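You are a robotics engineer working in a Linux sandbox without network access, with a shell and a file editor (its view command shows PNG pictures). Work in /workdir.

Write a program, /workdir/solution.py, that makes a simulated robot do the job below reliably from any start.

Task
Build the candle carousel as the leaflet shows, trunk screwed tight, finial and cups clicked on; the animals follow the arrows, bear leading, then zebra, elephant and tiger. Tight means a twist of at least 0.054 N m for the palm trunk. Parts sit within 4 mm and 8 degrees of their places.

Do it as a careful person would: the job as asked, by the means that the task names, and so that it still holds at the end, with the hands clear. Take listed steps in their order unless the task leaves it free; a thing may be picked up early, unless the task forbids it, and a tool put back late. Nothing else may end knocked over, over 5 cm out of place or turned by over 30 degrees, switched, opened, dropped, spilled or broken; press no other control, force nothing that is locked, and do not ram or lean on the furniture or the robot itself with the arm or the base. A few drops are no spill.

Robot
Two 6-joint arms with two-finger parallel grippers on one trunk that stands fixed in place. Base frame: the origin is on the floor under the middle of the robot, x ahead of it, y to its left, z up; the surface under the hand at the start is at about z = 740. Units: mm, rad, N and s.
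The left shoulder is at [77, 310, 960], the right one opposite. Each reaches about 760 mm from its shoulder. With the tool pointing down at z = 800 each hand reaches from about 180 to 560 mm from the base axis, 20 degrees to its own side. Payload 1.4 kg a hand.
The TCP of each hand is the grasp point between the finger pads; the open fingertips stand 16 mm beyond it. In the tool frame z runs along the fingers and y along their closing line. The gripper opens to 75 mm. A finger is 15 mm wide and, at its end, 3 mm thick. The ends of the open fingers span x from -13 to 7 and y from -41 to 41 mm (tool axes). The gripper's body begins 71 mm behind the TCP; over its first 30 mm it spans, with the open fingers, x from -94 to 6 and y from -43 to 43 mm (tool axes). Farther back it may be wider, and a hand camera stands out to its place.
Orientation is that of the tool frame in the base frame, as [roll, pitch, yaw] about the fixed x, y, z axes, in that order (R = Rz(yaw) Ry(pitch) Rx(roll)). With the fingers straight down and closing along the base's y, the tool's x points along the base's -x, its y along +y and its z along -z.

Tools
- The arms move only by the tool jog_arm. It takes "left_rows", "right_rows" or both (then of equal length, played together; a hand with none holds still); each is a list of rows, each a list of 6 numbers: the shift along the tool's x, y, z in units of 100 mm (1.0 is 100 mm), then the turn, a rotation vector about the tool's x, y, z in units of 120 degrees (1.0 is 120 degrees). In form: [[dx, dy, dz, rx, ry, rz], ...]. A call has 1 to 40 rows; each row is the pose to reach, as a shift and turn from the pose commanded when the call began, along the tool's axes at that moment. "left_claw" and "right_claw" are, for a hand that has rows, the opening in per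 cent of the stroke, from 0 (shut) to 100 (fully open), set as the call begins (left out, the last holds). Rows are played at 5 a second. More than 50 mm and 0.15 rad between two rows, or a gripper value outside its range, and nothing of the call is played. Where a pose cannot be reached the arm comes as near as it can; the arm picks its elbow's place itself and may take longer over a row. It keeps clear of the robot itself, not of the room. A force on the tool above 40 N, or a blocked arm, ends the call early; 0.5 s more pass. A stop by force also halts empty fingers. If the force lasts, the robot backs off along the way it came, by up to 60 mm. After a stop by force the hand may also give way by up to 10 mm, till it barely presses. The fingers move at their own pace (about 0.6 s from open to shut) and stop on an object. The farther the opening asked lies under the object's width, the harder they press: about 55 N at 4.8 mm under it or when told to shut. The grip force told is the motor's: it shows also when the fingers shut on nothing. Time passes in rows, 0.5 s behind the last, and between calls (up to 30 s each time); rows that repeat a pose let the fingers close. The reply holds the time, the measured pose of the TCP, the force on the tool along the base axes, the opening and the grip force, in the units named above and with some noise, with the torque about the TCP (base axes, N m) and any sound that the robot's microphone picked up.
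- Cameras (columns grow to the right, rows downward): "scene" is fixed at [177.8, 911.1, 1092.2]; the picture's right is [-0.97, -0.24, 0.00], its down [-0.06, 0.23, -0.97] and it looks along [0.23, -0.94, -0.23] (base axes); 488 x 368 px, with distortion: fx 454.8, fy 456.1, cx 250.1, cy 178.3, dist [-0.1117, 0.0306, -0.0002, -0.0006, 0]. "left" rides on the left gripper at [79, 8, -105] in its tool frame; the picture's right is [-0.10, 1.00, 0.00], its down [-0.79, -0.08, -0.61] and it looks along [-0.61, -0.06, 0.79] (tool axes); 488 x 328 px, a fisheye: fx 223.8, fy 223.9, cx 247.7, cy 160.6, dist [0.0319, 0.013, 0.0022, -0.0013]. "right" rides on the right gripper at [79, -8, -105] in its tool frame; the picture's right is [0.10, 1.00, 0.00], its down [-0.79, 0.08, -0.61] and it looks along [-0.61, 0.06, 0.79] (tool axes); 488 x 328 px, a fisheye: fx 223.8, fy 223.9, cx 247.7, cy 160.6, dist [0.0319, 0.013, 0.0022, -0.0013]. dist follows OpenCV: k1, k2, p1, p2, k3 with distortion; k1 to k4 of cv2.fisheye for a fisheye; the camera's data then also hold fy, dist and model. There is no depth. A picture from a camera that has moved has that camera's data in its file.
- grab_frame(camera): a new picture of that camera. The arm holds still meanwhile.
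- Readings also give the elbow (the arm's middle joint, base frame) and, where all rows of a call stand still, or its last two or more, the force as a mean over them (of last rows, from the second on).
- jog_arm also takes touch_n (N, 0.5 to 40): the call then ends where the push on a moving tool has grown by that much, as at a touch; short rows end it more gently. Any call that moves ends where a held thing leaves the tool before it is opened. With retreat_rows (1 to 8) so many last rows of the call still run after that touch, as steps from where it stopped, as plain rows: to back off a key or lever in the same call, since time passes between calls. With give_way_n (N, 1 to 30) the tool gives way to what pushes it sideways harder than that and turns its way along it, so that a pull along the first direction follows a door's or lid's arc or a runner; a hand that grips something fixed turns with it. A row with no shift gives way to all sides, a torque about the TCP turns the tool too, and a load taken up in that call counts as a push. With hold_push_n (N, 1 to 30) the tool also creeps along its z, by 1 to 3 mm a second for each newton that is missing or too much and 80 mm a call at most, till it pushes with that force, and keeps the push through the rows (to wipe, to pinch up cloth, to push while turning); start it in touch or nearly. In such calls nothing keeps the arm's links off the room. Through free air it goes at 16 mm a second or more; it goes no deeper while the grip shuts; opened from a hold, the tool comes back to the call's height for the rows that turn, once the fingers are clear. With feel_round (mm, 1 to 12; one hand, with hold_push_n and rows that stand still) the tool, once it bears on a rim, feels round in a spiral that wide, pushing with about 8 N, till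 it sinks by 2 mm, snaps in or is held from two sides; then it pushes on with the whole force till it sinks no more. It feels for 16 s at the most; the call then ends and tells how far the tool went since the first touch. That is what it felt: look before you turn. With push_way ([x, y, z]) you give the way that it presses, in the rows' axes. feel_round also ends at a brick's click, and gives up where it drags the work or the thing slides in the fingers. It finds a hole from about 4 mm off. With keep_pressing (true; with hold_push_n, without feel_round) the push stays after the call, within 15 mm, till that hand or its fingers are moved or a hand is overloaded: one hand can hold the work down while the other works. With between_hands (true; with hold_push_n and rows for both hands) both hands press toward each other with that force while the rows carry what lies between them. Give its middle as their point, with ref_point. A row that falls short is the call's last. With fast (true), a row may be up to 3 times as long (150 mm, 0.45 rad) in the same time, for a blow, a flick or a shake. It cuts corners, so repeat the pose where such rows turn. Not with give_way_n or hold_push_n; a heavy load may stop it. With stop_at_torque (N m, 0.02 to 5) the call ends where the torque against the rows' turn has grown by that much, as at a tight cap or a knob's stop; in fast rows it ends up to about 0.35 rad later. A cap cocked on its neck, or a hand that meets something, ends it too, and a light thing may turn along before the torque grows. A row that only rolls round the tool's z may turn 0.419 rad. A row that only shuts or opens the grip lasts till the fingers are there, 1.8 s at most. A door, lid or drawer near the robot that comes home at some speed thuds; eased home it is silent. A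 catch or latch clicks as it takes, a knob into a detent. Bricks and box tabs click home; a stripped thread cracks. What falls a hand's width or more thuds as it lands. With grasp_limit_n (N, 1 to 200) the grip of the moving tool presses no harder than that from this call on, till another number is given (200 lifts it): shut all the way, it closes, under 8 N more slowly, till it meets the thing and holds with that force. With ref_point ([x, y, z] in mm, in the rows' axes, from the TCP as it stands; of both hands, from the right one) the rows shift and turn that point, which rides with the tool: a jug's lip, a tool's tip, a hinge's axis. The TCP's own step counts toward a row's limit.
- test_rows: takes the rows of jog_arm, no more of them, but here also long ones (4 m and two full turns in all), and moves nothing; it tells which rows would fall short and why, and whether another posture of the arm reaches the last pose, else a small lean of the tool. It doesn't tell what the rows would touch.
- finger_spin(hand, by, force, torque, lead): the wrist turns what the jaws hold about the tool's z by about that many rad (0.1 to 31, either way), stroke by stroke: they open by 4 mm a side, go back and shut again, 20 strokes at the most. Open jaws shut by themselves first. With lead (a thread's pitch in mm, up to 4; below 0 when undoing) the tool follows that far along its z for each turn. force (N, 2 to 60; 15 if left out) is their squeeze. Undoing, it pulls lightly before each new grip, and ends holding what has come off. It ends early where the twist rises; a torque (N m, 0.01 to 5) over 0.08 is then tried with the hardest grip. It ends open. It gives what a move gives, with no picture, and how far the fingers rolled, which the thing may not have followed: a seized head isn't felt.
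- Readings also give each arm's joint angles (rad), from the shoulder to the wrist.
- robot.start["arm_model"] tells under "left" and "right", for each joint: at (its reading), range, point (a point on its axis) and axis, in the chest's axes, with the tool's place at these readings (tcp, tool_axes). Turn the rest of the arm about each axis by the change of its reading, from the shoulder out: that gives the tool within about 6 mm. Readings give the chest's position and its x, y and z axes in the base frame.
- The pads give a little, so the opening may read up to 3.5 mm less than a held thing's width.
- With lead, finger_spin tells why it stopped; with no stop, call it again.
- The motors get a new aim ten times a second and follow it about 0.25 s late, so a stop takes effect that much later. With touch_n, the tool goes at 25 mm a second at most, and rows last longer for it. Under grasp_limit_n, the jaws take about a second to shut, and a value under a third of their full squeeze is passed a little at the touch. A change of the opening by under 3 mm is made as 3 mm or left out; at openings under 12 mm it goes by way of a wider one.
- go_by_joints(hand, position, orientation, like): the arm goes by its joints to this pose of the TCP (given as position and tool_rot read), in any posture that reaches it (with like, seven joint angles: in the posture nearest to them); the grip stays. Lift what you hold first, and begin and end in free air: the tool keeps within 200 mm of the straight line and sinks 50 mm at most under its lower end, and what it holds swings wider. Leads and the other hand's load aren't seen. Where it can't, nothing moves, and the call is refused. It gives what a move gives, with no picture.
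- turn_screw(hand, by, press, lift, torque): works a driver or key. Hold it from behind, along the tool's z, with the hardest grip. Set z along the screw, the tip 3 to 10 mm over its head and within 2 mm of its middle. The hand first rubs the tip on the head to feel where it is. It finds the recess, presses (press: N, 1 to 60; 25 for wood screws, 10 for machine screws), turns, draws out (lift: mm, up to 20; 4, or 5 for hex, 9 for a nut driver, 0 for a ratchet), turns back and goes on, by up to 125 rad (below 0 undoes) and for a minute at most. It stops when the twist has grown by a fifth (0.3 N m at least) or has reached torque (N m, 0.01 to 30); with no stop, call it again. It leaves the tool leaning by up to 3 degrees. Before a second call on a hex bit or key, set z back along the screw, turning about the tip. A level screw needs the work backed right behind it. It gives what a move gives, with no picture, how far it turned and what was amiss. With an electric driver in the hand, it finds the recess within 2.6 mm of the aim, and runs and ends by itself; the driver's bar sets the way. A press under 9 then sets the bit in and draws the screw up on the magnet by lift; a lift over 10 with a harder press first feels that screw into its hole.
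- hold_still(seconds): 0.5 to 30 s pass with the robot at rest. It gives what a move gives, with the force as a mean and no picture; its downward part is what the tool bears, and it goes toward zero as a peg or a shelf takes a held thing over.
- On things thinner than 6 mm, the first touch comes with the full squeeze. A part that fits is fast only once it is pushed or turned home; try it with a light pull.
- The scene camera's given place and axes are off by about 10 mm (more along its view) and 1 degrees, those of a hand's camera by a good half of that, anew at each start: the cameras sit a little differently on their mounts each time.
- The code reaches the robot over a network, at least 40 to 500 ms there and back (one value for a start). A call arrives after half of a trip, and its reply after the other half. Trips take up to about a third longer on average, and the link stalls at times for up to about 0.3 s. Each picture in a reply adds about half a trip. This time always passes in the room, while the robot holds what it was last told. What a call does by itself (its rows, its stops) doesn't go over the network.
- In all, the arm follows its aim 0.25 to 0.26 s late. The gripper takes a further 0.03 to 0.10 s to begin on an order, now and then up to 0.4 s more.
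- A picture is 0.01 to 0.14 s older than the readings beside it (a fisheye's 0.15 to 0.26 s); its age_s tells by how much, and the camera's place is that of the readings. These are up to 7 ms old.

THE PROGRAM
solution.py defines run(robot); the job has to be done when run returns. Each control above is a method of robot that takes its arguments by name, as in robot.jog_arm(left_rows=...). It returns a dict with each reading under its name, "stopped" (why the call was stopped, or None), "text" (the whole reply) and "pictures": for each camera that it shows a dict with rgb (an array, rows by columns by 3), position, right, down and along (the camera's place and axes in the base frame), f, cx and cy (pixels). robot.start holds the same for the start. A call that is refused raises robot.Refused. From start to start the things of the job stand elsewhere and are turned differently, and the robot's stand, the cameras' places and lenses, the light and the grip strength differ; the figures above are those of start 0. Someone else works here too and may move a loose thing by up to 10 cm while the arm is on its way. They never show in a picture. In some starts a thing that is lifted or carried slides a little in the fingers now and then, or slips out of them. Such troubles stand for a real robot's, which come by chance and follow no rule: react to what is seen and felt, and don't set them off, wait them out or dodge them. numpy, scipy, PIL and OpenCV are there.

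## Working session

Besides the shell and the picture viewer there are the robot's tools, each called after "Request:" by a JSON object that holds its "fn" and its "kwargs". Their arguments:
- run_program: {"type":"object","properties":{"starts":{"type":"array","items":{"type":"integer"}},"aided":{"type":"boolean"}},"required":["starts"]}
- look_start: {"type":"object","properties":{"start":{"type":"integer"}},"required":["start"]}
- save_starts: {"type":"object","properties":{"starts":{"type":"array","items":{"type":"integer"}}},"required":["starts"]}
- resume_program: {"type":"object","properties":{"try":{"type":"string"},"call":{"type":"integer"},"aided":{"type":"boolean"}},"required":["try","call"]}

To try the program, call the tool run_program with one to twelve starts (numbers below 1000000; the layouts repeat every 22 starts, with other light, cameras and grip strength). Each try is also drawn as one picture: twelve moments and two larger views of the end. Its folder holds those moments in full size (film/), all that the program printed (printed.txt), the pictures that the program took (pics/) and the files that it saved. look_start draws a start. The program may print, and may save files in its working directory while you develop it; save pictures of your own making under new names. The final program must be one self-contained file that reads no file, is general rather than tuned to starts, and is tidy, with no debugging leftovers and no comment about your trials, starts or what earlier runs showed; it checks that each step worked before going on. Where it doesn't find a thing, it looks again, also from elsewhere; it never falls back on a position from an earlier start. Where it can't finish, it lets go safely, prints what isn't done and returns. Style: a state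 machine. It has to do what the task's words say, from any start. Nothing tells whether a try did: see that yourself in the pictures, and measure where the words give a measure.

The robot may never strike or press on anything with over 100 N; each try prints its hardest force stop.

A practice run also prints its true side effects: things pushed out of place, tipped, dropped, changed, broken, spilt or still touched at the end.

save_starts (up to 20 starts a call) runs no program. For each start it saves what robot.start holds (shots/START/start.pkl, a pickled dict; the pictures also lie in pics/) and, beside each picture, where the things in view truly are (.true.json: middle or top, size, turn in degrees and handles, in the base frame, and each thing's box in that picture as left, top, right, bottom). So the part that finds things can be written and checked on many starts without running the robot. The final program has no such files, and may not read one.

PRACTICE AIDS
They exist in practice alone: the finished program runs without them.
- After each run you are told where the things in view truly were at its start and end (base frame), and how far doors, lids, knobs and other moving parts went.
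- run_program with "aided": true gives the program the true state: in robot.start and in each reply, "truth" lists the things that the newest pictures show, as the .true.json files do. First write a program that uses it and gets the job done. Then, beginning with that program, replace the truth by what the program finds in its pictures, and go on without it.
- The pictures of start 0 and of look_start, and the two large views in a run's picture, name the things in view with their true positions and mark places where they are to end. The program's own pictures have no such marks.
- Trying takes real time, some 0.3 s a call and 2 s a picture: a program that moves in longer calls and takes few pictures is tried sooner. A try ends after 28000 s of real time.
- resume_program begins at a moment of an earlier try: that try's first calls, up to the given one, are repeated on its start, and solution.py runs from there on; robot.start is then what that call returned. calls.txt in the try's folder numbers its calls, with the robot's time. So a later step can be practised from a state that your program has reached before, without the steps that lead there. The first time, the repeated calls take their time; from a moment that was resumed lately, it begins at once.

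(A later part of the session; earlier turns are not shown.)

```bash
cd /workdir && cat src/h_plan.py
```

```text
# ------------------------------------------------- planning grips and moves

SPINS = rot_z(np.radians(np.arange(0, 360, 10)))
PAD_POINTS = np.array([(0, 0, 3), (0, 0, 7), (1.5, 0, 11)])   # where the pads may meet a part, in the tool's axes
TIP_POINT = np.array([1.5, 0, 13.5])                          # and where they may, if it is thin and lies flat
PICK_SLACK, DROP_SLACK = 14.0, 8.0   # how much wider than a part the fingers stand, mm
LIFTS = (0, 25)                      # the heights over a loose part at which the hand needs room, mm
EXTRA_MOVE = 6.0                     # the cost of setting a part down on the way
AWKWARD = 8.0                        # a part that costs more to pick is first brought nearer
TRAIL = 153.0                        # the towed base swivels about a point this far behind the cup, mm

# The leaflet's steps, and how many parts each takes.
STEPS = {"collar": 1, "turntable": 1, **dict.fromkeys(ANIMALS, 1), "trunk": 1, "crown": 1, "fan": 1, "finial": 1,
         "cup": 4, "candle": 4}

# Where a part is gripped: heights over its underside, and its width there.
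GRIPS = {"collar": ((9, 12), 20), "turntable": ((25,), 20), "trunk": ((60, 50, 38), 17.5), "crown": ((16.5, 19), 16),
         "fan": ((21, 24), 22), "finial": ((15.5,), 20.5), "cup": ((23, 26), 17.5), "candle": ((43, 31), 13),
         **{name: ((24,), 13) for name in ANIMALS}}

THIN_PARTS = (*ANIMALS, "candle")

# A fallen animal is stood up by its ends, a cup also by its dish: the height, the middle and the width of that grip.
END_GRIPS = {"bear": (24, 3.0, 38.5), "zebra": (28, 2.5, 39.0), "elephant": (20, 2.5, 39.5), "tiger": (26, 1.7, 41.0),
             "cup": (13, 0.0, 28.0)}
FOOT_GRIP = 5.0, 16.5   # one on its back is taken by the foot: the height and the width of that grip

# The thing that takes a part, how high over its underside, how far the part goes down from its first touch,
# and how much of that it may slide by itself.
FITS = {"collar": ("base", BASE_TOP, 42, 30), "turntable": ("base", 34, 26, 12),
        **{name: ("turntable", POCKET_FLOOR, 7, 0) for name in ANIMALS},
        "trunk": ("turntable", 34, 9, 4), "crown": ("trunk", 70, 60, 45), "fan": ("trunk", 92, 38, 24),
        "finial": ("fan", 29, 9, 1), "cup": ("base", BASE_TOP, 9, 2), "candle": ("cup", 14, 16, 5)}


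class Seat:
    """The place of a part on the thing that takes it."""

    def __init__(self, name, host, offset=(0, 0, 0), yaw=0.0):
        self.name, self.host, self.yaw, self.cost = name, host, yaw, 0.0
        _, height, self.depth, self.slide = FITS[name]
        self.position = height * UP + offset
        self.lifts = self.slide, self.depth + 14

    def thing(self, host=None):
        host = host or self.host
        return Thing(self.name, host.point(self.position), rot_z(host.yaw() + self.yaw))


def pocket(name, turntable, angle):
    """An animal's seat; it faces anticlockwise, as the arrows do."""
    return Seat(name, turntable, POCKET_RADIUS * heading(angle), angle + np.pi / 2)


def free_seats(room, name):
    """The seats that the next part of some name may take."""
    hosts = [thing for thing in room.carousel() if thing.name == FITS[name][0]]
    if name == "turntable":
        return [Seat(name, base, yaw=bearing(base.position - SHOULDER["right"]) + np.pi / 4 - base.yaw()) for base in hosts]
    if name in ANIMALS:
        placed = [thing for thing in room.carousel() if thing.name in ANIMALS]
        angles = [bearing(other.seat.position) + (ANIMALS.index(other.name) - ANIMALS.index(name)) * np.pi / 2 for other in placed]
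        return [pocket(name, hosts[0], angle) for angle in angles[:1] or QUARTERS]
    offsets = STUD_RADIUS * heading(QUARTERS + np.pi / 4) if name == "cup" else np.zeros((1, 3))
    seats = [Seat(name, host, offset) for host in hosts for offset in offsets]
    return [seat for seat in seats
            if all(norm(seat.thing().position - other.position) > 20 for other in room.named(name) if other.seat)]


@cache
def fine_skin(name):
    return np.vstack([solid.skin(2.5) for solid in SHAPES[name].solids])


def pinched(points):
    """The places along the closing line of those of some points, in the tool's axes, that lie between the fingers."""
    x, y, z = points.T
    return y[(z < 16) & (x < FINGER_FRONT) & (x > np.interp(-z, -FINGER[:, 0], FINGER[:, 1]))]


class Holds:
    """Ways to hold a part: its places and axes in the tool's axes, its width, and how poor each way is."""

    def __init__(self, name, positions, axes, widths, costs, spins=SPINS, spare=1.0):
        self.name, self.positions, self.axes, self.widths, self.costs = name, positions, axes, widths, costs
        self.spins, self.spare = spins[:1] if name in ANIMALS else spins, spare

    @classmethod
    @cache
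    def of(cls, name, fallen=False):
        """The usual holds, square to the part."""
        heights, width = GRIPS[name]
        grips = [(height * UP, spin, width, 0.8 * k) for k, height in enumerate(heights)
                 for spin in ((0, np.pi) if name in ANIMALS else (0,))]
        pads = [*PAD_POINTS, TIP_POINT] if fallen and name in THIN_PARTS else PAD_POINTS
        if fallen and name in END_GRIPS:
            height, middle, length = END_GRIPS[name]
            grips += [(np.array([middle, 0, height]), spin, length, 0.0) for spin in (-np.pi / 2, np.pi / 2)]
        if fallen and name in ANIMALS:
            grips += [(FOOT_GRIP[0] * UP, spin, FOOT_GRIP[1], 0.5) for spin in (0, np.pi)]
        rows = [(pad - point @ tool_axes(spin, pitch), tool_axes(spin, pitch).T, width,
                 cost + (pad[2] / 8) ** 2 + 0.8 * (pitch - 0.2) ** 2)
                for point, spin, width, cost in grips for pitch in np.radians(np.arange(-175, 181, 5)) for pad in pads]
        holds = cls(name, *map(np.array, zip(*rows)))
        balls = np.array([hand_balls("right", width + 5) for width in holds.widths])
        gaps = SHAPES[name].distance(((balls[..., :3] - holds.positions[:, None]) @ holds.axes - UP).reshape(-1, 3))
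        spans = np.array([np.ptp(pinched(position + fine_skin(name) @ axes.T)) for position, axes in zip(holds.positions, holds.axes)])
        return holds.only((gaps.reshape(len(rows), -1) > balls[..., 3] * 1.2).all(1) & (spans < holds.widths + 4))

    @classmethod
    def at(cls, part):
        """The usual holds for a part as it rests."""
        return cls.of(part.name, part.axes[2, 2] < 0.7)

    @classmethod
    def stretched(cls, room, part, skip=()):
        """The best holds by the fingers' very ends, askew or from end to end if need be, for a part that is hard to reach."""
        (height, *_), width = GRIPS[part.name]
        leans = slice(7, 68, 3) if part.position[0] > 300 else slice(-45, 31, 5)
        yaw, lean, roll = np.radians(np.mgrid[-90:91:6, leans, -48:49:8].reshape(3, -1))
        tools = tool_axes(yaw, lean) @ rot_z(roll)
        closing, middle = np.abs(tools[:, :, 1] @ part.axes), part.shape.box.mean(0)
        if part.name in ANIMALS:
            grips = [([x, 0, height + 3], np.arccos(closing[:, 1]) / 0.35, abs(x) / 9) for x in (-9, 0, 9)]
            grips += [([middle[0], 0, height + 2], np.arccos(closing[:, 0]) / 0.2, 0.0)]
        elif abs(part.axes[2, 2]) < 0.7 and part.shape.height < 35:
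            grips = [(middle, np.abs(tools[:, 2, 1]) / 0.4, 0.0)]
        else:
            grips = [([0, 0, height + 3], np.arcsin(closing[:, 2]) / 0.6, 0.0)]
        rows, pads = [], [*PAD_POINTS[1:], *(PAD_POINTS[-1] + [[0, -4, 0], [0, 4, 0]])]
        pads += [TIP_POINT, TIP_POINT + 2 * UP] * (part.name in THIN_PARTS and bool(part.axes[2, 2] < 0.7))
        for point, askew, cost in grips:
            for pad in pads:
                reached = np.any([arm.solve(part.point(point) - tools @ pad, tools)[1] for arm in room.arms], 0)
                for row in np.flatnonzero(reached & (askew < 1)):
                    axes = tools[row].T @ part.axes
                    between = pinched(pad * [1, 0, 1] + (fine_skin(part.name) - point) @ axes.T)
                    rows.append((pad - axes @ point - [0, (between.min() + between.max()) / 2, 0], axes,
                                 max(width, 3 * np.ceil(np.ptp(between) / 3)),
                                 cost + (pad[2] / 8) ** 2 + abs(pad[1]) + 8 * askew[row] ** 2 + 0.3 * max(np.ptp(between) - width, 0)))
        if not rows:
            raise Trouble(f"the {part.name} is out of reach")
        holds = cls(part.name, *map(np.array, zip(*rows)), SPINS[:1])
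        costs = np.full(len(rows), np.inf)
        for chunk in np.array_split(np.argsort(holds.costs), len(rows) // 1000 + 1):
            if np.isfinite(costs).sum() < 100:
                costs[chunk] = holds.only(chunk).rate(room, part, PICK_SLACK, LIFTS, skip).min(0)
        return holds.only(np.argsort(costs)[:30], SPINS) if np.isfinite(costs).any() else cls.at(part)

    def only(self, rows, spins=None):
        return Holds(self.name, self.positions[rows], self.axes[rows], self.widths[rows], self.costs[rows],
                     self.spins if spins is None else spins)

    @classmethod
    def single(cls, held, spins=SPINS, leans=(0.0,)):
        """One settled hold; the part may get to its place with some leans about the fingers' closing line."""
        ones = np.ones(len(leans))
        return cls(held.name, np.outer(ones, held.position), rot_y(np.array(leans)) @ held.axes, held.width * ones,
                   80 * np.abs(leans), spins, spare=0.0)

    def thing(self, row):
        held = Thing(self.name, self.positions[row], self.axes[row])
        held.width = self.widths[row]
        return held

    def options(self, room, arm, thing, slack, lifts, skip=(), push=0.0):
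        """For each hold and each turn about the part's axis: the cost, place and axes of the hand."""
        tools = (thing.axes @ self.spins)[None] @ self.axes.mT[:, None]
        places = thing.position - np.matvec(tools, self.positions[:, None])
        costs = np.where((tools[..., 2, 2] < 0.1) & (tools[..., 2, 0] < 0.75) & (np.abs(tools[..., 2, 1]) < 0.6),
                         10 * tools[..., 2, 1] ** 2 + self.costs[:, None] / 2, np.inf)
        for width in np.unique(self.widths):
            for lift in lifts:
                left = np.isfinite(costs) & (self.widths == width)[:, None]
                costs[left] += room.rate(arm, places[left] + lift * UP, tools[left], width + slack, skip,
                                         push * (lift == lifts[0]), self.spare) / len(lifts)
        return costs, places, tools

    def rate(self, room, thing, slack, lifts, skip=(), push=0.0):
        """For each arm and hold the cost of having the part at a place, and at heights over it."""
        return np.array([self.options(room, arm, thing, slack, lifts, skip, push)[0].min(1) for arm in room.arms])


def rests_for(room, part, ways=None):
    """Poses in which a part can be set down on the table; unless its axes are given, upright or on the way there."""
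    ways = ways or attitudes(part.name)[:1 if part.axes[2, 2] > 0.9 else None]
    return [resting(part.name, spot, rot_z(yaw) @ axes) for spot in room.free_spots(part) for axes in ways
            for yaw in (np.arange(7) * 2 * np.pi / 7 if part.name in ANIMALS or axes[2, 2] < 0.9 else [0.0])]


def shunning(holds, shunned):
    """Extra costs for the holds that resemble those that have failed."""
    costs = np.zeros((len(SIDES), len(holds.axes)))
    for side, held in shunned:
        costs[SIDES.index(side)] += 3 * np.exp(-(norm(turn_between(holds.axes, held.axes[None])) / 0.25) ** 2)
    return costs


def plan_transfer(room, part, seats, shunned):
    """The first move of the best way to bring a part to one of some seats, over rests on the table if need be.

    Gives the part, the arm, the hold and where the part is to go.
    """
    holds = Holds.at(part)
    start = holds.rate(room, part, PICK_SLACK, LIFTS) + shunning(holds, shunned)
    if start.min() > AWKWARD and (part not in room.fetched or np.isinf(start.min())):
        return plan_fetch(room, part, shunned)
    stops, by_ends = list(seats), np.where(holds.widths > GRIPS[part.name][1], np.inf, 0)
    costs = [holds.rate(room, seat.thing(), DROP_SLACK, seat.lifts, [part]) + seat.cost + by_ends for seat in seats]
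    onward = np.min(costs, 0)
    if (start + onward).min() > start.min() + onward.min() + EXTRA_MOVE:
        rests = rests_for(room, part)
        at_rest = np.array([holds.rate(room, rest, PICK_SLACK, LIFTS, [part]) for rest in rests])
        for _ in range(3):
            to_go = (at_rest + onward).min((1, 2)) + EXTRA_MOVE
            onward = np.minimum(onward, (at_rest + to_go[:, None, None]).min(0))
        stops += rests
        costs += list(at_rest + to_go[:, None, None])
    total = start + np.array(costs)
    stop, side, row = np.unravel_index(total.argmin(), total.shape)
    trace("plan", part.name, part.position, total.min(), "start", start[side, row], SIDES[side], yp(holds.axes[row].T), holds.positions[row], "->", stops[stop].thing().position if stop < len(seats) else ("rest", stops[stop].position))
    if not np.isfinite(total.min()):
        raise Trouble(f"no hand can bring the {part.name} to its place")
    return part, room.arms[side], holds.thing(row), stops[stop]


def plan_fetch(room, part, shunned, waiting=()):
    """The move that brings a part, as it rests, to a handy spot; or the same for a loose part that is in its way."""
    holds = Holds.stretched(room, part)
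    start = holds.rate(room, part, PICK_SLACK, LIFTS) + shunning(holds, shunned)
    if not np.isfinite(start.min()):
        return plan_fetch(room, in_the_way(room, part, waiting), shunned, (*waiting, part))
    rests = rests_for(room, part, [part.axes if abs(part.axes[2, 2]) < 0.9 else np.diag(np.sign([1, *part.axes[[2, 2], 2]]))])
    total = np.array([start + holds.rate(room, rest, DROP_SLACK, np.add(LIFTS, 1), [part]) for rest in rests])
    for stop in np.argsort(total.min((1, 2)))[:8]:
        total[stop] += Holds.at(part).rate(room, rests[stop], PICK_SLACK, LIFTS, [part]).min() - 100
    stop, side, row = np.unravel_index(total.argmin(), total.shape)
    trace("fetch", part.name, part.position, total.min() + 100, "start", start[side, row], SIDES[side], "width", holds.widths[row], "hold", holds.costs[row], "->", rests[stop].position)
    if not np.isfinite(total.min()):
        raise Trouble(f"no hand can bring the {part.name} nearer")
    return part, room.arms[side], holds.thing(row), rests[stop]


def in_the_way(room, part, waiting):
    """A loose part that keeps the hands from another; tall ones are moved only if nothing else helps."""
    loose = [thing for thing in room.things if thing.name in STEPS and not thing.seat and thing not in (part, *waiting)]
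    for movable in ([thing for thing in loose if thing.shape.height < 50], loose):
        holds = Holds.stretched(room, part, movable)
        if np.isfinite(holds.rate(room, part, PICK_SLACK, LIFTS, movable).min()):
            near = [thing for thing in movable if norm(thing.position - part.position) < 260]
            return max(near, key=lambda thing: holds.only([0]).rate(room, part, PICK_SLACK, LIFTS, set(movable) - {thing}).min())
    raise Trouble(f"no hand can get at the {part.name}")


def stranded(room):
    """A loose part that the carousel will make hard to get at by the time that its turn comes, or None."""
    base, later = room.named("base")[0], Room(room.arms)
    later.clutter, built = room.clutter, []
    for name, height, names in (("turntable", 34, (*ANIMALS, "trunk")), ("trunk", 68, ("crown",)), ("crown", 138, ("fan",)),
                                ("fan", 160, ("finial",)), ("finial", 189, ("cup", "candle"))):
        built.append(Thing(name, base.position + height * UP, shape=MANNED_TURNTABLE if name == "turntable" else None))
        later.things = built + [thing for thing in room.things if thing.name not in [other.name for other in built]]
        for part in room.things:
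            if part.name in names and not part.seat and part not in room.fetched:
                if Holds.at(part).rate(later, part, PICK_SLACK, LIFTS).min() > AWKWARD - 3:
                    before, after = (Holds.stretched(r, part).rate(r, part, PICK_SLACK, LIFTS).min() for r in (room, later))
                    if before + 1 < after:
                        return part
    return None


def price_pockets(room, seats):
    """Charges each of the bear's seats with the trouble that the animals behind it will then give."""
    for k, name in enumerate(ANIMALS[1:], 1):
        for animal in room.named(name):
            holds = Holds.of(name)
            start = holds.rate(room, animal, PICK_SLACK, LIFTS)
            for seat in seats:
                behind = pocket(name, seat.host, bearing(seat.position) - k * np.pi / 2)
                seat.cost += min((start + holds.rate(room, behind.thing(), DROP_SLACK, behind.lifts)).min(), EXTRA_MOVE + 4)


def plan_grip(room, part, push, shunned):
    """The arm and the hold that suit best for pushing down on a seated part."""
    holds = Holds.of(part.name)
    costs = holds.rate(room, part, DROP_SLACK, (0, 14), push=push) + shunning(holds, shunned)
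    side, row = np.unravel_index(costs.argmin(), costs.shape)
    trace("grip plan", part.name, costs.min(), SIDES[side], yp(holds.axes[row].T), holds.positions[row])
    if not np.isfinite(costs.min()):
        raise Trouble(f"no hand can push on the {part.name}")
    return room.arms[side], holds.thing(row)


def plan_strokes(room, trunk, push):
    """The arm, the hold, the hand's first axes and the angle of the longest clockwise stroke about the trunk."""
    holds = Holds.of("trunk")
    costs, _, tools = map(np.array, zip(*(holds.options(room, arm, trunk, PICK_SLACK, (0,), push=push) for arm in room.arms)))
    costs[:, np.abs(holds.axes[:, 2, 2]) < 0.75] = np.inf
    for steps in (11, 8, 5):
        along = sum(np.roll(costs, k, 2) for k in range(steps + 1))
        best = side, row, _ = np.unravel_index(along.argmin(), along.shape)
        if np.isfinite(along[best]):
            trace("strokes", SIDES[side], yp(tools[best]), holds.positions[row], steps, along[best] / (steps + 1))
            return room.arms[side], holds.thing(row), tools[best], steps * 2 * np.pi / len(SPINS)
    raise Trouble("no hand has room to turn the trunk")


def plan_tow(room, base):
    """The clicked cup and the free shift by which the base is best drawn into handy range."""
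    cups = [cup for cup in room.named("cup") if cup.fast]
    ways, lengths = heading(np.radians(np.arange(160, 270, 10))), np.arange(0, 150, 10.0)
    places = base.position + ways[:, None] * lengths[:, None]
    leeway = room.leeway(places[:, :, None] + 98 * heading(np.arange(36) * np.pi / 18), room.carousel()).min(2)
    free = np.logical_and.accumulate(leeway > np.minimum(leeway[:, :1] - 3, 25), 1)
    askew = np.array([np.arccos(ways @ unit((cup.position - base.position) * [1, 1, 0])) for cup in cups])
    costs = np.where(free, np.maximum(range_of(places) - HANDY_RANGE, 0), np.inf) + lengths * (0.2 + askew[..., None] ** 2)
    cup, way, length = np.unravel_index(costs.argmin(), costs.shape)
    return cups[cup], ways[way] * lengths[length]


def towed(base, cup, shift):
    """Where the base gets to when a cup on it is drawn along a straight line."""
    lead = bearing(cup.position - base.position)
    askew = wrap(lead - bearing(shift))
    swing = rot_z(2 * np.arctan(np.tan(askew / 2) * np.exp(-norm(shift) / TRAIL)) - askew)
    return base.moved(cup.position + shift + swing @ (base.position - cup.position), swing @ base.axes)
```

```bash
cd /workdir && cat src/g_room.py
```

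```text
# ---------------------------------------------------------- room for the arms

AMPLE = 20.0   # gaps wider than this all count the same, mm
WIDE_OPEN = 75.0


def row_of_balls(start, end, count, radius):
    return np.c_[np.linspace(start, end, count), np.full(count, radius)]


def finger_balls():
    """Small balls over the finger on the tool's +y side, when it is shut."""
    balls = []
    for z in (14.5, 10, 5, -1, -8, -16, -25, -35, -45, -54):
        back, thick = (np.interp(-z, -FINGER[:, 0], FINGER[:, k]) for k in (1, 2))
        count = int(np.ceil((FINGER_FRONT - back) / (8 - min(z, 0) / 4))) + 1
        balls.append(row_of_balls([back + 1.5, thick - 1.5, z], [FINGER_FRONT - 1.5, thick - 1.5, z], count, 1.5))
        if z < -5:
            balls.append(row_of_balls([back + 1.5, 1.5, z], [FINGER_FRONT - 1.5, 1.5, z], 2, 1.5))
    return np.vstack(balls)


FINGER_BALLS = finger_balls()
PALM_BALLS = np.vstack([row_of_balls([-82, y, -72], [-6, y, -72], 5, 14) for y in (-32, -11, 11, 32)]
                       + [row_of_balls([-44, 0, -100], [-44, 0, -190], 5, 31), [-82, 0, -98, 20],
                          row_of_balls([-5, 0, -123], [62, 0, -123], 7, 8)])
CAMERA_BALLS = np.array([[0, -4, -9, 15.5], [2, 0, -20, 17], [0, 4, -9, 15.5]])
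HULL_BALLS = np.vstack([row_of_balls([tip, 35 * way, 12], [root, 57 * way, -58], 6, 0)
                        for tip, root in ((-8, -72), (3, 3)) for way in (-1, 1)]
                       + [row_of_balls([-87, -57, -55], [-87, 57, -55], 6, 0), row_of_balls([-104, -34, -80], [-104, 34, -80], 4, 0),
                          row_of_balls([81, -10, -123], [81, 10, -123], 2, 17)])


def hand_balls(side, width):
    """Balls (x, y, z, radius) that fill a hand, in the tool's axes; the camera's come last."""
    finger = FINGER_BALLS + [0, width / 2, 0, 0]
    return np.vstack([finger, finger * [1, -1, 1, 1], PALM_BALLS, CAMERA_BALLS + np.r_[MOUNT[side][0], 0]])


def link_balls(side, joints):
    """Centres and radii of balls that fill the wrist motor, the forearm and the upper arm."""
    origins, joint_axes, _, _ = chain(side, joints)
    shoulder, elbow, hinge, wrist = np.moveaxis(origins[:, 1:5], 1, 0)
    centres = [wrist + 48 * joint_axes[:, 4], *np.linspace(hinge, elbow, 7), *np.linspace(elbow, shoulder, 6)[1:-1]]
    return np.stack(centres, 1), np.r_[38.0, [46] * 11]


BODY = [Thing("body", [65, 0, 450], shape=Shape(block(200, 880, 410, plain=True), block(150, 880, 430, plain=True)))] + [
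    Thing("shoulder", SHOULDER[side] - [0, 0, 110], shape=Shape(rod(66, 160, plain=True))) for side in SIDES]
PARK, PARK_AXES = {"right": np.array([280.0, -320, 1000]), "left": np.array([280.0, 380, 1000])}, tool_axes(0.0, 0.26)
IDLE_HAND = {side: Thing("hand", PARK[other] + PARK_AXES @ [5, 0, 16], PARK_AXES @ DOWN, Shape(block(200, 125, 260, plain=True)))
             for side, other in zip(SIDES, SIDES[::-1])}
HANDY_RANGE, FAR_RANGE = 460.0, 495.0   # of the base from the right shoulder; beyond the second its far studs are out of reach


def range_of(position):
    return norm((position - SHOULDER["right"])[..., :2])


def hull_gap(arm, motor_joints, obstacles):
    """How far a hand stays from the rest of the robot, as the robot itself reckons: wide open, and where the motors read."""
    tcp, tool = forward(arm.side, motor_joints)
    points = (tcp[:, None] + HULL_BALLS[:, :3] @ tool.mT).reshape(-1, 3)
    limit = np.tile(HULL_BALLS[:, 3] + AMPLE + arm.caution, len(tcp))
    distance = np.min([thing.distance(points, limit) for thing in obstacles], 0)
    return (distance.reshape(len(tcp), len(HULL_BALLS)) - HULL_BALLS[:, 3]).min(1) - arm.caution


def wind_up(arm, joints, push):
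    """How poor postures are for pushing down: the motors' aim must lead far, and yet be a pose that the robot takes."""
    joints = arm.calibration.motor_joints(joints)
    aims = joints + arm.give(joints, push)
    links, radii = link_balls(arm.side, aims)
    link_gaps = BODY[0].distance(links.reshape(-1, 3), 80).reshape(links.shape[:2]) - radii
    allowed = (link_gaps[:, :8] > 8).all(1) & (hull_gap(arm, aims, BODY) > 12) & (travel_left(aims) > 0.05)
    return np.where(allowed, (norm(forward(arm.side, aims)[0] - forward(arm.side, joints)[0]) / 160) ** 2, np.inf)


class Bulk:
    """The room that an arm takes up as it stands, amply."""

    def __init__(self, arm):
        balls = np.vstack([PALM_BALLS, HULL_BALLS])
        links, radii = link_balls(arm.side, arm.true_joints[None])
        self.centres, self.radii = np.vstack([arm.tcp + balls[:, :3] @ arm.tool.T, links[0]]), np.r_[balls[:, 3], radii] + 24

    def distance(self, points, limit):
        low, high = self.centres.min(0) - self.radii.max(), self.centres.max(0) + self.radii.max()
        near, distance = norm(points - np.clip(points, low, high)) < limit, limit.copy()
        distance[near] = np.minimum((spatial.distance.cdist(points[near], self.centres) - self.radii).min(1), limit[near])
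        return distance


class Room:
    """The things on the table, and the room that they leave the arms; plans take the idle arm for parked."""

    def __init__(self, arms):
        self.arms, self.things, self.clutter, self.fetched = arms, [], None, []

    def named(self, name):
        return [thing for thing in self.things if thing.name == name]

    def carousel(self):
        return [thing for thing in self.things if thing.seat or thing.name == "base"]

    def others(self, thing):
        """All that could hide a thing."""
        return [other for other in self.things if other is not thing] + [arm.load() for arm in self.arms if arm.held]

    def other_arm(self, arm):
        """The other arm as it stands, and what it holds."""
        other = self.arms[arm is self.arms[0]]
        return [Bulk(other), other.load()] if other.held else [Bulk(other)]

    def correct(self, thing, seen):
        """Takes note of where a thing was seen; the carousel moves as a whole."""
        if thing not in self.carousel():
            return thing.take(seen)
        base = self.named("base")[0]
        base.position = base.position + (seen.position - thing.position) * [1, 1, 0]
        if thing is base:
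            base.axes = rot_z(seen.yaw())
        elif thing.name == "turntable":
            thing.seat.yaw = seen.yaw() - base.yaw()
        for part in sorted(self.things, key=lambda part: part.position[2]):
            if part.seat:
                part.take(part.seat.thing())

    def leeway(self, points, skip=()):
        """How far some points on the table lie from everything else."""
        flat = np.c_[points.reshape(-1, 3)[:, :2], np.full(points.size // 3, TABLE + 5)]
        distance = np.minimum(flat[:, 0] - self.clutter.front, 90)
        for thing in [self.clutter] + self.things:
            if thing not in skip:
                distance = thing.distance(flat, distance.clip(0))
        return distance.reshape(points.shape[:-1])

    def free_spots(self, part):
        """Some handy places on the table where a part can rest with room about it, off the way that the base may be drawn."""
        grid = np.stack(np.meshgrid(np.arange(240, 520, 15.0), np.arange(-450, 220, 15.0), TABLE), -1).reshape(-1, 3)
        base = self.named("base")[0].position
        drawn = base - max(range_of(base) - HANDY_RANGE, 0) * unit((base - SHOULDER["right"]) * [1, 1, 0])
        leeway = np.minimum(self.leeway(grid, [part]), norm(grid - drawn) - 115) - np.ptp(part.shape.box[:, :2], axis=0).max() / 2
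        cramped = np.where(leeway > 12, 5 * np.maximum(55 - leeway, 0), np.inf)
        wishes = [(340, -320), (350, -130), (350, 0), (350, 160), (480, -330)]
        return grid[sorted({(norm(grid[:, :2] - wish) + cramped).argmin() for wish in wishes})]

    def gaps(self, arm, joints, width, load=None, skip=(), more=()):
        """For rows of true joint angles: the gap of each ball, and last of the hand's hull, and the gap it needs at least."""
        tcp, tool = arm.calibration.forward(joints)
        balls = hand_balls(arm.side, width)
        count = len(balls)
        if load is not None:
            balls = np.vstack([balls, np.c_[load.point(load.shape.skin), np.zeros(len(load.shape.skin))]])
        links, link_radii = link_balls(arm.side, joints)
        centres = np.concatenate([tcp[:, None] + balls[:, :3] @ tool.mT, links[:, :8]], 1)
        radii = np.r_[balls[:, 3], link_radii[:8]]
        points, limit = centres.reshape(-1, 3), np.tile(radii + AMPLE, len(joints))
        distance = np.minimum(points[:, 2] - TABLE, limit)
        robot = (*BODY, *(more or [IDLE_HAND[arm.side]]))
        for thing in (*robot, self.clutter, *self.things):
            if thing not in skip:
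                distance = thing.distance(points, distance.clip(0))
        gaps = distance.reshape(len(joints), -1) - radii
        own_arm = (norm(centres[:, count - 2, None] - links[:, 2:]) - link_radii[2:]).min(1) - radii[count - 2]
        gaps[:, count - 2] = np.minimum(gaps[:, count - 2], own_arm)
        gaps = np.c_[gaps, hull_gap(arm, arm.calibration.motor_joints(joints), robot)]
        return gaps, np.r_[np.interp(norm(balls[:, :3]), [15, 60, 130], [1.0, 2.5, 3.5]), [3.0] * 8, 2.0]

    def clear(self, arm, joints, width, load=None, skip=(), margin=0.0):
        gaps, least = self.gaps(arm, joints, width, load, skip, self.other_arm(arm))
        return (gaps > np.maximum(least, margin)).all(1)

    def rate(self, arm, positions, axes, width, skip=(), push=0.0, spare=1.0):
        """How awkward poses are for an arm: infinite where they are out of reach, have no room or cannot push so hard.

        Plans keep something to spare, for things turning out a little otherwise.
        """
        joints, reach = arm.calibration.inverse(positions, axes)
        travel = travel_left(joints - arm.calibration.values[:6])
        cost = np.where((reach > 2 + 2 * spare) & (travel > 0.045 + 0.035 * spare), 0.0, np.inf)
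        if push:
            cost[np.isfinite(cost)] = wind_up(arm, joints[np.isfinite(cost)], push)
        usable = np.flatnonzero(np.isfinite(cost))
        for rows in np.array_split(usable, len(usable) // 400 + 1) if len(usable) else ():
            gaps, least = self.gaps(arm, joints[rows], width, skip=skip)
            tight = (np.maximum(1 - gaps / (4.5 * least), 0) ** 2).sum(1)
            strain = (3 * np.exp(-reach[rows] / 12) + 6 * np.exp(-reach[rows] / 4) + 3 * np.exp(-travel[rows] / 0.15)
                      + 0.3 * joints[rows, 5] ** 2 + 0.8 * joints[rows, 4] ** 2)
            short = (least - gaps).max(1).clip(0)
            cost[rows] += np.where(short <= 1.3 * (1 - spare), 2 * np.sqrt(tight) + strain + 3 * short, np.inf)
        return cost

    def viewpoints(self, arm, target, count, rating):
        """Poses from which a hand's camera sees a point, from sides as different as can be.

        The rating tells how poor some places of the camera are.
        """
        yaws = bearing(target - SHOULDER[arm.side]) + np.linspace(-1.5, 1.5, 7)
        yaw, pitch, roll, aside, far = map(np.ravel, np.meshgrid(yaws, [-0.3, 0.1, 0.5, 0.9, 1.25], [-0.45, 0, 0.45],
                                                                 [-0.8, 0, 0.8], [170, 220, 280, 350]))
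        axes, (mount, camera_axes) = tool_axes(yaw, pitch, roll), MOUNT[arm.side]
        sights = -np.matvec(axes @ camera_axes, unit(np.outer(aside, [1, 0, 0]) + [0, -0.35, 1]))
        cameras = target + far[:, None] * sights
        places = cameras - axes @ mount
        costs = self.rate(arm, places, axes, WIDE_OPEN) + 2 * aside ** 2 + np.maximum(TABLE + 140 - places[:, 2], 0) / 30
        rows = np.flatnonzero(np.isfinite(costs) & (places[:, 2] > TABLE + 60) & (sights[:, 2] > 0)
                              & (arm.spare_reach(places, axes) > EASY_REACH))
        rows = rows[self.clear(arm, arm.solve(places[rows], axes[rows])[0], WIDE_OPEN, margin=16)] if len(rows) else rows
        costs, chosen = costs[rows] + rating(cameras[rows]), []
        while len(chosen) < min(count, len(rows)):
            chosen.append(rows[costs.argmin()])
            costs += 6 * np.exp(-(norm(sights[rows] - sights[chosen[-1]]) / 0.5) ** 2)
        return [(places[row], axes[row]) for row in sorted(chosen, key=lambda row: bearing(sights[row] @ rot_z(yaws[3] + np.pi)))]

    def hidden_share(self, cameras, thing, near, blockers):
        """For some places of a camera, how much of a thing's edges near a point lies behind blockers or a full hand."""
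        points = thing.point(thing.shape.edges[:, 0])
        points = points[norm(points - near) < max(60, np.percentile(norm(points - near), 20))]
        points = np.random.default_rng(0).choice(points, 24)
        origins, points = np.repeat(cameras, len(points), 0), np.tile(points, (len(cameras), 1))
        seen = unhidden(origins, points, blockers)
        for arm in self.arms:
            if arm.held:
                seen &= ~screened(finger_sheets(arm), points, unit(origins - points))
        return 1 - seen.reshape(len(cameras), 24).mean(1)


class Route:
    """A way for an arm, with what it holds, to a goal past all obstacles; the farther from its ends, the more room it keeps."""

    LEVERS = np.array([500, 500, 350, 240, 170, 100])   # mm per rad of each joint

    def __init__(self, room, arm, goal, width):
        self.arm, self.ends = arm, np.array([arm.true_joints, goal])
        self.gaps = partial(room.gaps, arm, width=width, load=arm.held, more=room.other_arm(arm))
        gaps, least = self.gaps(self.ends)
        self.floor = np.minimum(least, gaps - 0.5)
        self.places, self.tools = arm.calibration.forward(self.ends)

    def free_run(self, *corners, wary=False):
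        """The postures along straight joint moves as far as there is room, and whether that is to the end.

        A wary run needs its full room as soon as it goes sideways.
        """
        path = in_steps(self.arm.side, corners, 9, 0.06)
        places, tools = self.arm.calibration.forward(path)
        offsets, twists = places[:, None] - self.places, 70 * norm(norm(tools[:, None] - self.tools))
        more = 0.14 * (norm(offsets) + twists) + wary * (norm(offsets[..., :2]) + twists)
        need = np.minimum((self.floor + more[..., None]).min(1), 12)
        free = np.logical_and.accumulate((self.gaps(path)[0] > need).all(1))
        return path[free], free[-1]

    def over_the_top(self, wary):
        """Straight across, or up, across and down, no higher than need be."""
        near = norm(self.places[1] - self.places[0]) < 130
        for level in TABLE + np.r_[[0] * bool(near), 60:330:20]:
            rises = np.maximum(level - self.places[:, 2], 0)[:, None] * np.linspace(0, 1, 5)[:, None, None] * UP
            joints, reached = self.arm.solve(self.arm.within_reach(self.places + rises, self.tools), self.tools)
            corners = [self.ends[0], *joints[1:, 0], *joints[:0:-1, 1], self.ends[1]]
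            if reached[1:][rises[1:, :, 2] > 0].all() and self.free_run(*corners, wary=wary)[1]:
                return corners
        return None

    def by_search(self):
        """Grows a tree of free moves from each end, at random, till the two meet."""
        rng, trees = np.random.default_rng(), [[[end]] for end in self.ends]

        def grow(tree, wish):
            branch = min(tree, key=lambda branch: norm((branch[-1] - wish) * self.LEVERS))
            path, arrived = self.free_run(branch[-1], wish)
            if len(path):
                tree.append(branch + [path[-1 if arrived else len(path) * 3 // 4]])
            return arrived

        for attempt in range(1200):
            own, other = trees[attempt % 2], trees[1 - attempt % 2]
            place, tool = self.arm.calibration.forward(own[rng.integers(len(own))][-1])
            size, count = rng.choice([25, 60, 140]), len(own)
            wish, reached = self.arm.solve(place + size * (rng.normal(size=3) + 0.6 * UP), turn(rng.normal(size=3) * size / 350) @ tool)
            if reached:
                grow(own, wish)
            if len(own) > count and grow(other, own[-1][-1]):
                return self.shortened(trees[0][-1] + trees[1][-1][-2::-1])
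        raise OutOfReach(f"no way for the {self.arm.side} hand")

    def shortened(self, corners):
        if len(corners) < 3:
            return corners
        skip = next((k for k in range(len(corners) - 1, 1, -1) if self.free_run(corners[0], corners[k])[1]), 1)
        return corners[:1] + self.shortened(corners[skip:])

    def path(self):
        """True joint angles in rows that are the shorter, the less room there is."""
        path = in_steps(self.arm.side, self.over_the_top(True) or self.over_the_top(False) or self.by_search(), 5, 0.02)
        places, tools = self.arm.calibration.forward(path)
        steps = np.maximum(norm(np.diff(places, axis=0)), 200 * norm(norm(np.diff(tools, axis=0))))
        rows = np.cumsum(steps / np.clip(1.8 * self.gaps(path[1:])[0].min(1), 10, 36))
        return path[np.r_[np.flatnonzero(np.diff(np.floor(rows))) + 1, -1]]
```

```bash
cd /workdir && cat src/j_stock.py; cat lib.py; cat h21.py; cat h18.py
```

```text
# ------------------------------------------------- keeping track of things

BIG_THINGS = (["base", "rack"], ["turntable"], ["fan", "crown"])
SMALL_THINGS = (["trunk"] + ["candle"] * 4, [*ANIMALS, "collar", "finial"] + ["cup"] * 4)
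HOST_DOUBT = {"base": doubt(2, 0.03, 0.6), "turntable": doubt(1.5, 0.08, 0.6), "trunk": doubt(1.5, 0, 0.6, 0.006)}
PROUD = {"trunk": 4.0, "finial": 1.0, "cup": 2.0}   # the parts that get fastened, and how high they stand until then


class Lost(Trouble):
    """A thing is not where it was thought to be."""

    def __init__(self, thing):
        super().__init__(f"the {thing.name} is not where it was")
        self.thing = thing


def blade_mask(shot, fan):
    """The pixels of a picture that the blades of the seated fan cover, however it has turned."""
    pine = (paint_numbers(shot) == PAINT_NUMBER["pine"]).astype(np.uint8) & silhouette(shot, [fan])
    return cv2.dilate(cv2.morphologyEx(pine, cv2.MORPH_OPEN, disc(1)), disc(3)) > 0


@cache
def base_with_cups(places):
    return Shape(*SHAPES["base"].solids, *(Solid(SHAPES["cup"].solids[0].outline, at=place) for place in places))


def as_built(room, thing):
    """A thing's shape and all that could hide it; clicked cups count as part of the base, as they show how it is turned."""
    cups = [cup for cup in room.things if cup.name == "cup" and cup.fast and thing.name == "base"]
    shape = base_with_cups(tuple(tuple(cup.seat.position) for cup in cups)) if cups else thing.shape
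    return shape, [other for other in room.others(thing) if other not in cups]


def sight(room, thing, shots):
    """Where some pictures show a thing that should be near its known place, or None.

    A loose part has to match clearly, unless a search has already found nothing better.
    """
    shape, others = as_built(room, thing)
    if thing in room.carousel():
        due = Thing(thing.name, thing.position + UP * (not thing.fast) * PROUD.get(thing.name, 0), thing.axes, shape)
        prior = HOST_DOUBT.get(thing.name, doubt(1.5, 0, 0.7))
        guesses = [(due, prior)] + [(due, 9 * prior)] * (thing.name in TOPS)
    else:
        spin = 0.0 if is_round(thing.name, thing.axes) else 0.05
        guesses = [(thing, doubt(2.5, spin, 0.6, 0.03 * (thing.axes[2, 2] < 0.999))), (thing, doubt(4, 3 * spin, 2, 0.15))]
        if thing.name in ANIMALS:
            guesses += [(thing.moved(thing.point([shift, 0, 0]), thing.axes @ rot_z(np.pi)), guesses[0][1]) for shift in (0, 5)]
        if thing.name in FOLDS:
            guesses += [(thing.moved(axes=thing.axes @ rot_z(way * 2 / FOLDS[thing.name])), doubt(2.5, 0.1, 0.6)) for way in (-1, 1)]
    seen = best_fit(guesses, shots, others)
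    seen = seen if thing.seat else or_leaning(seen, shots, others)
    seen = or_tumbled(seen, shots, others, thing.bounds()[0][2] + 1) if thing.sought else seen
    trace("sight", thing.name, seen.position, "moved", seen.position - thing.position, np.degrees(turn_between(thing.axes, seen.axes)), seen.match, seen.evidence)
    return seen if seen.match > (GOOD_MATCH if thing.sought or thing in room.carousel() else CLEAR_MATCH) else None


def is_small_on_seat(thing):
    """Whether a thing is a part of the carousel that shows little of itself, so that the base must help to place it."""
    return thing.seat is not None and thing.name not in TOPS


def relocate(room, thing, shots):
    """Takes note of where some pictures show a thing, and gives that pose."""
    base = room.named("base")[0]
    if is_small_on_seat(thing):
        room.correct(base, sight(room, base, shots) or base)
    seen = sight(room, thing, shots)
    if seen is None or (is_small_on_seat(thing) and norm((seen.position - thing.position)[:2]) > 5):
        raise Lost(thing)
    room.correct(thing, seen)
    return seen


def align(room, shot, thing, seen):
    """Shifts a picture's camera so that the picture shows a thing where other pictures do."""
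    base = room.named("base")[0]
    marks = [(thing, seen, 3.0, GOOD_MATCH)]
    if is_small_on_seat(thing):
        marks = [(base, Thing("base", base.position, base.axes, as_built(room, base)[0]), 3.0, GOOD_MATCH), (thing, seen, 1.5, CLEAR_MATCH)]
    for mark, pose, spread, least in marks:
        before, shot.doubt = shot.doubt, np.zeros((3, 3))
        shown = fit(pose, [shot], doubt(spread), as_built(room, mark)[1])
        trace("aligned", shot.side, mark.name, pose.position - shown.position, shown.match, shown.evidence)
        if shown.match > least:
            shot.place = shot.place + pose.position - shown.position
        shot.doubt = 0.3 * shown.covariance[:3, :3] if shown.match > least else before


def sight_on_seat(room, part, seat, shots):
    """The pose in which some pictures show a part on or over a seat, or None, and whether it sits well there."""
    due = seat.thing(relocate(room, seat.host, shots))
    proud = (not part.fast) * PROUD.get(part.name, 0)
    spin = 0.0 if is_round(part.name, due.axes) else 0.1
    if part.name in ("crown", "fan"):
        fits = [fit(pose, shots, doubt(0.7, spin / 2, 1.0), room.others(part)) for pose in spun(due, 0.2)]
        due.axes = rot_z(max(fits, key=lambda seen: seen.match).yaw())
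    guesses = [(due.moved(due.position + proud * UP), doubt(0.7, spin / 2, 1.0, 0.008))]
    guesses += [(due.moved(due.position + height * UP), doubt(2.5, spin, 4, 0.1)) for height in np.arange(3, seat.depth + 4, 9)]
    seen = best_fit(guesses, shots, room.others(part))
    if part.name in ANIMALS:
        seen = or_tumbled(seen, shots, room.others(part), due.position[2], due.yaw() + QUARTERS[::2])
    offset, twist = seen.position - due.position, turn_between(due.axes, seen.axes) * [1, 1, part.name in ANIMALS]
    trace("on seat", part.name, offset, np.degrees(twist), seen.match, "evidence", seen.evidence)
    if seen.match < GOOD_MATCH or (part.name == "candle" and overlap(seen, shots) < 0.1):
        return None, False
    return seen, norm(offset[:2]) < 3 and offset[2] < 3.4 + proud and norm(twist) < 0.11


def follow_turntable(room, shots):
    """Takes note of how far the turntable has turned, going by its animals' paints, and gives that angle."""
    turntable, angles = room.named("turntable")[0], np.radians(np.arange(-180, 180, 2))
    scores = np.zeros(len(angles))
    for animal in room.carousel():
        if animal.name in ANIMALS[1:]:
            body = animal.point([[x, 0, z] for x in (-12, -6, 0, 6, 11) for z in (23, 28)]) - turntable.position
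            scores += votes(shots, turntable.position + body @ rot_z(angles).mT)[PAINTS_OF[animal.name][0]].mean(1)
    angle = angles[ndimage.gaussian_filter1d(scores, 4, mode="wrap").argmax()] if scores.max() > 0.2 else 0.0
    room.correct(turntable, turntable.moved(axes=rot_z(angle) @ turntable.axes))
    trace("turntable turned", np.degrees(angle), scores.max())
    return angle


def take_stock(room, chart, groups, rise=0.5):
    """Adds the missing things that a chart shows, and follows those that it shows to have moved."""
    def is_gone(thing):
        shots = nearest_shots(chart.shots, thing.middle(), 4)
        return chart.covers(thing.middle()) and len(shots) > 1 and sight(room, thing, shots) is None

    for group in groups:
        gone = [thing for thing in room.things if thing.name in group and thing not in room.carousel() and is_gone(thing)]
        known = [thing for thing in room.things if thing not in gone]
        wanted = list((Counter(group) - Counter(thing.name for thing in known)).elements())
        for seen in chart.find(wanted, known, rise) if wanted else ():
            trace("found", seen.name, seen.position, seen.axes[:, 2], seen.match, seen.score)
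            seen.sought = room.clutter is not None
            room.things.append(seen)
            if len(room.named(seen.name)) > group.count(seen.name):
                room.things.remove(next(thing for thing in room.named(seen.name) if thing in gone))
import pickle,sys,numpy as np,cv2
exec(''.join(open('/workdir/src/'+f).read() for f in sorted(f for f in __import__('os').listdir('/workdir/src') if f.endswith('.py'))))
RACK_CANDLES = np.array([[x, 25.0, RACK_FLOOR] for x in (-102.5, -52.5, -2.5, 47.5)])
from viz import *
import json,glob
np.set_printoptions(precision=2,suppress=True,linewidth=190)
def load(run):
    d=pickle.load(open(f'/workdir/runs/{run}/shots.pkl','rb')); c=pickle.load(open(f'/workdir/runs/{run}/cal.pkl','rb'))
    cals={}
    for s in SIDES:
        cals[s]=Calibration(s); v=c[s].get('values',np.zeros(15)); cals[s].values[:len(v)]=v
    lens={}
    for s in SIDES:
        j=json.load(open((sorted(glob.glob(f'/workdir/runs/{run}/pics/*_{s}.json'))+[f'/workdir/start0/pics/000_{s}.json'])[0]))
        j['rgb']=d[0]['rgb']; lens[s]=Lens(j)
    o=[]
    for x in d:
        sh=Shot(x['rgb'],lens[x['side']],cals[x['side']],x['joints'],x['width']); sh.slack=x['slack']; sh.locate(); sh.tag=x['tag']; sh.truth=x['truth']; o.append(sh)
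    return o,cals

SC=np.r_[[1e3]*6,1,1,1,[1e3]*3,1,1,1,1e3,1e3]
def load_old(run):
    L=pickle.load(open('/workdir/runs/'+run+'/log.pkl','rb')); cal={s:Calibration(s) for s in SIDES}; shots=[]; play={s:0 for s in SIDES}; lastq={}
    for r in L:
        if 'cmd' in r:
            s=r['cmd'][0]; q0=(1 if s=='right' else -1)*r[s+'_joint angles'][0]; w=r[s+'_width']
            play[s]=np.clip(play[s]-(q0-lastq.get(s,q0)),-PLAY,PLAY); lastq[s]=q0
        elif r['tag'] in('cal','claw'):
            s=list(r['pictures'])[0]; p=r['pictures'][s]; q=joints_of_picture(s,p); q[0]+=play[s]
            shots.append(Shot(p['rgb'],Lens(p),cal[s],q,w)); shots[-1].truth=r.get('truth'); shots[-1].tag=r['tag']
    return shots,cal

def overlay(s,things,half=None,px=380,others=(),dots=True):
    t=things[0]; half=half or norm(np.ptp(t.shape.box,axis=0))*0.55; p=t.middle(); sc=px/2/half
    d=unit(p-s.place); ex=unit(np.cross(d,UP)); ey=np.cross(ex,d)
    im=plane_view(s.rgb,s.pixels,p,ex,ey,(-half,half),(-half,half),sc,0)
    for t in things if dots else []:
        P,_,_=visible_edges(s,t,[o for o in list(things)+list(others) if o is not t]); v=P-s.place; Q=s.place+v*(norm(p-s.place)/(v@d))[:,None]-p
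        for u,w in zip((Q@ex+half)*sc,(half-Q@ey)*sc): cv2.circle(im,(int(u*8),int(w*8)),6,(255,255,0),-1,cv2.LINE_AA,3)
    return im
def truth_things(T):
    o=[]
    for t in T:
        n=t['name'].split()[-1]; R=rot_z(np.radians(t['yaw'])); th=Thing(n,[0,0,0],R)
        c=th.shape.box.mean(0)
        if n in('bear','zebra','elephant','tiger'): x=th.shape.solids[1].outline[:,0]; c[0]=(x.min()+x.max())/2
        th.position=np.array(t['centre'])-R@c
        if not t['tilt']: th.position[2]=t['foot_top_z'][0]
        th.tilt=t['tilt']; o.append(th)
    C=sorted([t for t in o if t.name=='candle'],key=lambda t:t.position[0])
    if len(C)==4 and all(abs(t.position[2]-748)<1 for t in C):
        R=rot_z(bearing(C[3].position-C[0].position)); r=Thing('rack',np.mean([t.position for t in C],0)-R@RACK_CANDLES.mean(0),R); r.tilt=0; o.append(r)
    return o
def all_truth(S):
    T={}
    for s in S:
        for t in s.truth or []: T[(t['name'],tuple(t['centre']))]=t
    return list(T.values())
def best_shots(S,t,n=6):
    p=t.middle(); o=[s for s in S if in_view(s,p[None])[0]]; o.sort(key=lambda s:norm(s.place-p)); return o[:n]
def load_cal(run,upto=None):
    import os
    f=f'/workdir/runs/{run}/d{upto}.pkl'; S,c=load(run); n=upto or sum(s.tag=='cal' for s in S)
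    if os.path.exists(f):
        v,sl=pickle.load(open(f,'rb'))
        for s in SIDES: c[s].values=v[s]; v[s][6:9]=v[s][6:9]@MOUNT[s][1]
        for s,x in zip(S,sl): s.slack=x
    else:
        for s in S: s.slack=np.zeros(6); s.locate()
        calibrate(S[:n],[c['right'],c['left']]); pickle.dump(({s:c[s].values for s in SIDES},[s.slack for s in S]),open(f,'wb'))
    for s in S: s.locate(); s.covered=hand_mask(s,s,3)
    return S,c
RUNS=[f'040_start{n}' for n in range(44,55)]+[f'041_start{n}' for n in range(55,66)]
def mosaic(S,z=750.,step=1.):
    xs=np.arange(900,120,-step); ys=np.arange(620,-620,-step); P=np.stack(np.broadcast_arrays(xs[:,None],ys[None],z),-1)
    best=np.zeros(P.shape[:2]); im=np.zeros(P.shape,np.uint8)
    for s in S:
        v=s.place-P; q=unit(v)[...,2]**4/norm(v)*in_view(s,P); m=q>best; best[m]=q[m]; im[m]=sample(s.rgb,s.pixels(P))[m]
    im=np.ascontiguousarray(im[...,::-1])
    for x in range(200,900,100): im[int((900-x)/step),::6]=(255,255,0); cv2.putText(im,str(x),(2,int((900-x)/step)),0,.4,(0,255,255))
    for y in range(-600,601,100): im[::6,int((620-y)/step)]=(255,255,0); cv2.putText(im,str(y),(int((620-y)/step),im.shape[0]-4),0,.4,(0,255,255))
    return im
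def load_all(k):
    S,c=load_cal(RUNS[k])
    for side in SIDES: c[side].table_hue=table_hue([s for s in S if s.side==side])
    return S,c
PAL=np.array([[0,0,0],[110,110,110],[255,255,255],[255,120,60],[160,220,240],[0,220,255],[30,60,130],[0,128,255],[0,0,255],[0,200,0]],np.uint8)
def load_found(k):
    S,c=load_all(k); K,V=pickle.load(open(f'/workdir/runs/{RUNS[k]}/found.pkl','rb'))
    for s,v in zip(SIDES,V): c[s].values=v; v[6:9]=v[6:9]@MOUNT[s][1]
    for s in S: s.locate()
    o=[]
    for d in K: t=Thing(d['name'],d['position']); vars(t).update(d); o.append(t)
    return S,c,o

class Rec:
    """the shots of a harness run, by call number"""
    def __init__(s,run):
        s.dir=glob.glob(f'/workdir/runs/*{run}')[-1] if not run.startswith('0') else f'/workdir/runs/{run}'
        s.dir=sorted(glob.glob(f'/workdir/runs/*_start{run}'))[-1] if run.isdigit() else s.dir
        s.d,c=pickle.load(open(s.dir+'/shots2.pkl','rb')); s.cal={}; s.lens={}
        for side in SIDES:
            s.cal[side]=Calibration(side); vars(s.cal[side]).update(c[side])
            if os.path.basename(s.dir)<'049': s.cal[side].values[6:9]=s.cal[side].values[6:9]@MOUNT[side][1]
            j=json.load(open((sorted(glob.glob(f'{s.dir}/pics/*_{side}.json')))[0])); j['rgb']=np.zeros((328,488,3)); s.lens[side]=Lens(j)
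        s.by={x['call']:x for x in s.d}
    def shot(s,call):
        x=s.by[call]; sh=Shot(np.load(f'{s.dir}/s{call:03d}.npy'),s.lens[x['side']],s.cal[x['side']],x['joints'],x['width']); sh.call=call; sh.truth=x['truth']; sh.tag=x['tag']
        sh.things=[Thing(*t) for t in x['things']]; sh.held=None
        if x['held']: sh.held=Thing(x['held']['name'],x['held']['position'],x['held']['axes'])
        return sh
    def before(s,call,n): return [s.shot(c) for c in sorted(c for c in s.by if c<=call)[-n:]]
    def room(s,call):
        k=max(int(os.path.basename(f)[1:-4]) for f in glob.glob(s.dir+'/m*.pkl') if int(os.path.basename(f)[1:-4])<=call)
        class L: pass
        arms=[Arm(L,side) for side in SIDES]; room=Room(arms); restore(room,pickle.load(open(f'{s.dir}/m{k}.pkl','rb'))); return room
def label(im,t):
    im=np.ascontiguousarray(im); cv2.putText(im,str(t),(4,14),0,.5,(0,0,0),3); cv2.putText(im,str(t),(4,14),0,.5,(255,255,255),1); return im
from lib import *
import lib,time
R=Rec('056_start114'); room=R.room(313); rng=np.random.default_rng(int(sys.argv[1])); base=list(room.things)
for name in sys.argv[2:]:
  for k,ax in enumerate(attitudes(name)[1:]):
    for rep in range(3):
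        room.things=[t for t in base if not(t.name==name and t.seat) ]; room.fetched=[]
        while True:
            sp=np.r_[rng.uniform(260,640),rng.uniform(-400,200),740]
            if room.leeway(sp[None])[0]>30: break
        t=resting(name,sp,rot_z(rng.uniform(0,6.3))@ax); room.things.append(t); t0=time.time(); o=[]
        seats=free_seats(room,name) or [Seat(name,Thing('cup',room.named('base')[0].point([-55,-55,18])))] if name=='candle' else free_seats(room,name)
        try:
            for n in range(6):
                p,arm,held,tg=plan_transfer(room,t,seats,[]); o.append('%s%s w%.0f'%(p.name[:3],arm.side[0],held.width))
                if isinstance(tg,Seat): o.append('SEAT'); break
                o.append('%.1f'%tg.axes[2,2]); p.take(tg); room.fetched.append(p)
        except Trouble as e: o.append('*** %s'%e)
        print(name,ax[2].round(1),sp[:2].round(),*o,'%.0fs'%(time.time()-t0),flush=True)
from lib import *
import lib,time
lib.trace=lambda *w: lib._print('   ',*[('%.2f'%x if isinstance(x,float) else x) for x in w]) if w[0]!='sight' or w[1]==name else None
for run,call,name,near in (('056_start114',314,'tiger',None),('056_start115',133,'turntable',None),('056_start122',289,'elephant',300),('056_start117',387,'bear',376),('056_start113',336,'tiger',347)):
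    R=Rec(run); room=R.room(call-1); S=R.before(call,4); d=pickle.load(open(sorted(glob.glob(R.dir+'/m*.pkl'),key=lambda f:(int(os.path.basename(f)[1:-4])>call-1,-int(os.path.basename(f)[1:-4])))[0],'rb'))
    spot=d['last_seen']; print(run,spot,[ (t['centre'],t['tilt'],t['yaw']) for t in S[-1].truth if t['name'].endswith(name)])
    t0=time.time(); C=Chart(S,spot[:2]-170,spot[:2]+170,True); f=C.find([name],room.things)
    for s in sorted(C.sightings,key=lambda s:-s.merit)[:4]: print('   cand',s.middle(),s.axes[2],'%.2f %.2f'%(s.match,s.score))
    print('  found',[(s.middle(),s.axes[2]) for s in f],'%.1fs'%(time.time()-t0))
    if f:
        th=f[0]; th.sought=True; room.things.append(th)
        if near: t0=time.time(); s=sight(room,th,R.before(near,5)); print('  sight',s and s.axes[2],'%.1fs'%(time.time()-t0)); th.take(s or th)
        for k in range(4):
            t0=time.time(); seats=free_seats(room,name); p,arm,held,tg=plan_transfer(room,th,seats,[]); print('    width',held.width,'%.1fs'%(time.time()-t0))
            if isinstance(tg,Seat): break
            print('    rest',p.name,tg.axes[2]); p.take(tg); room.fetched.append(p)
```

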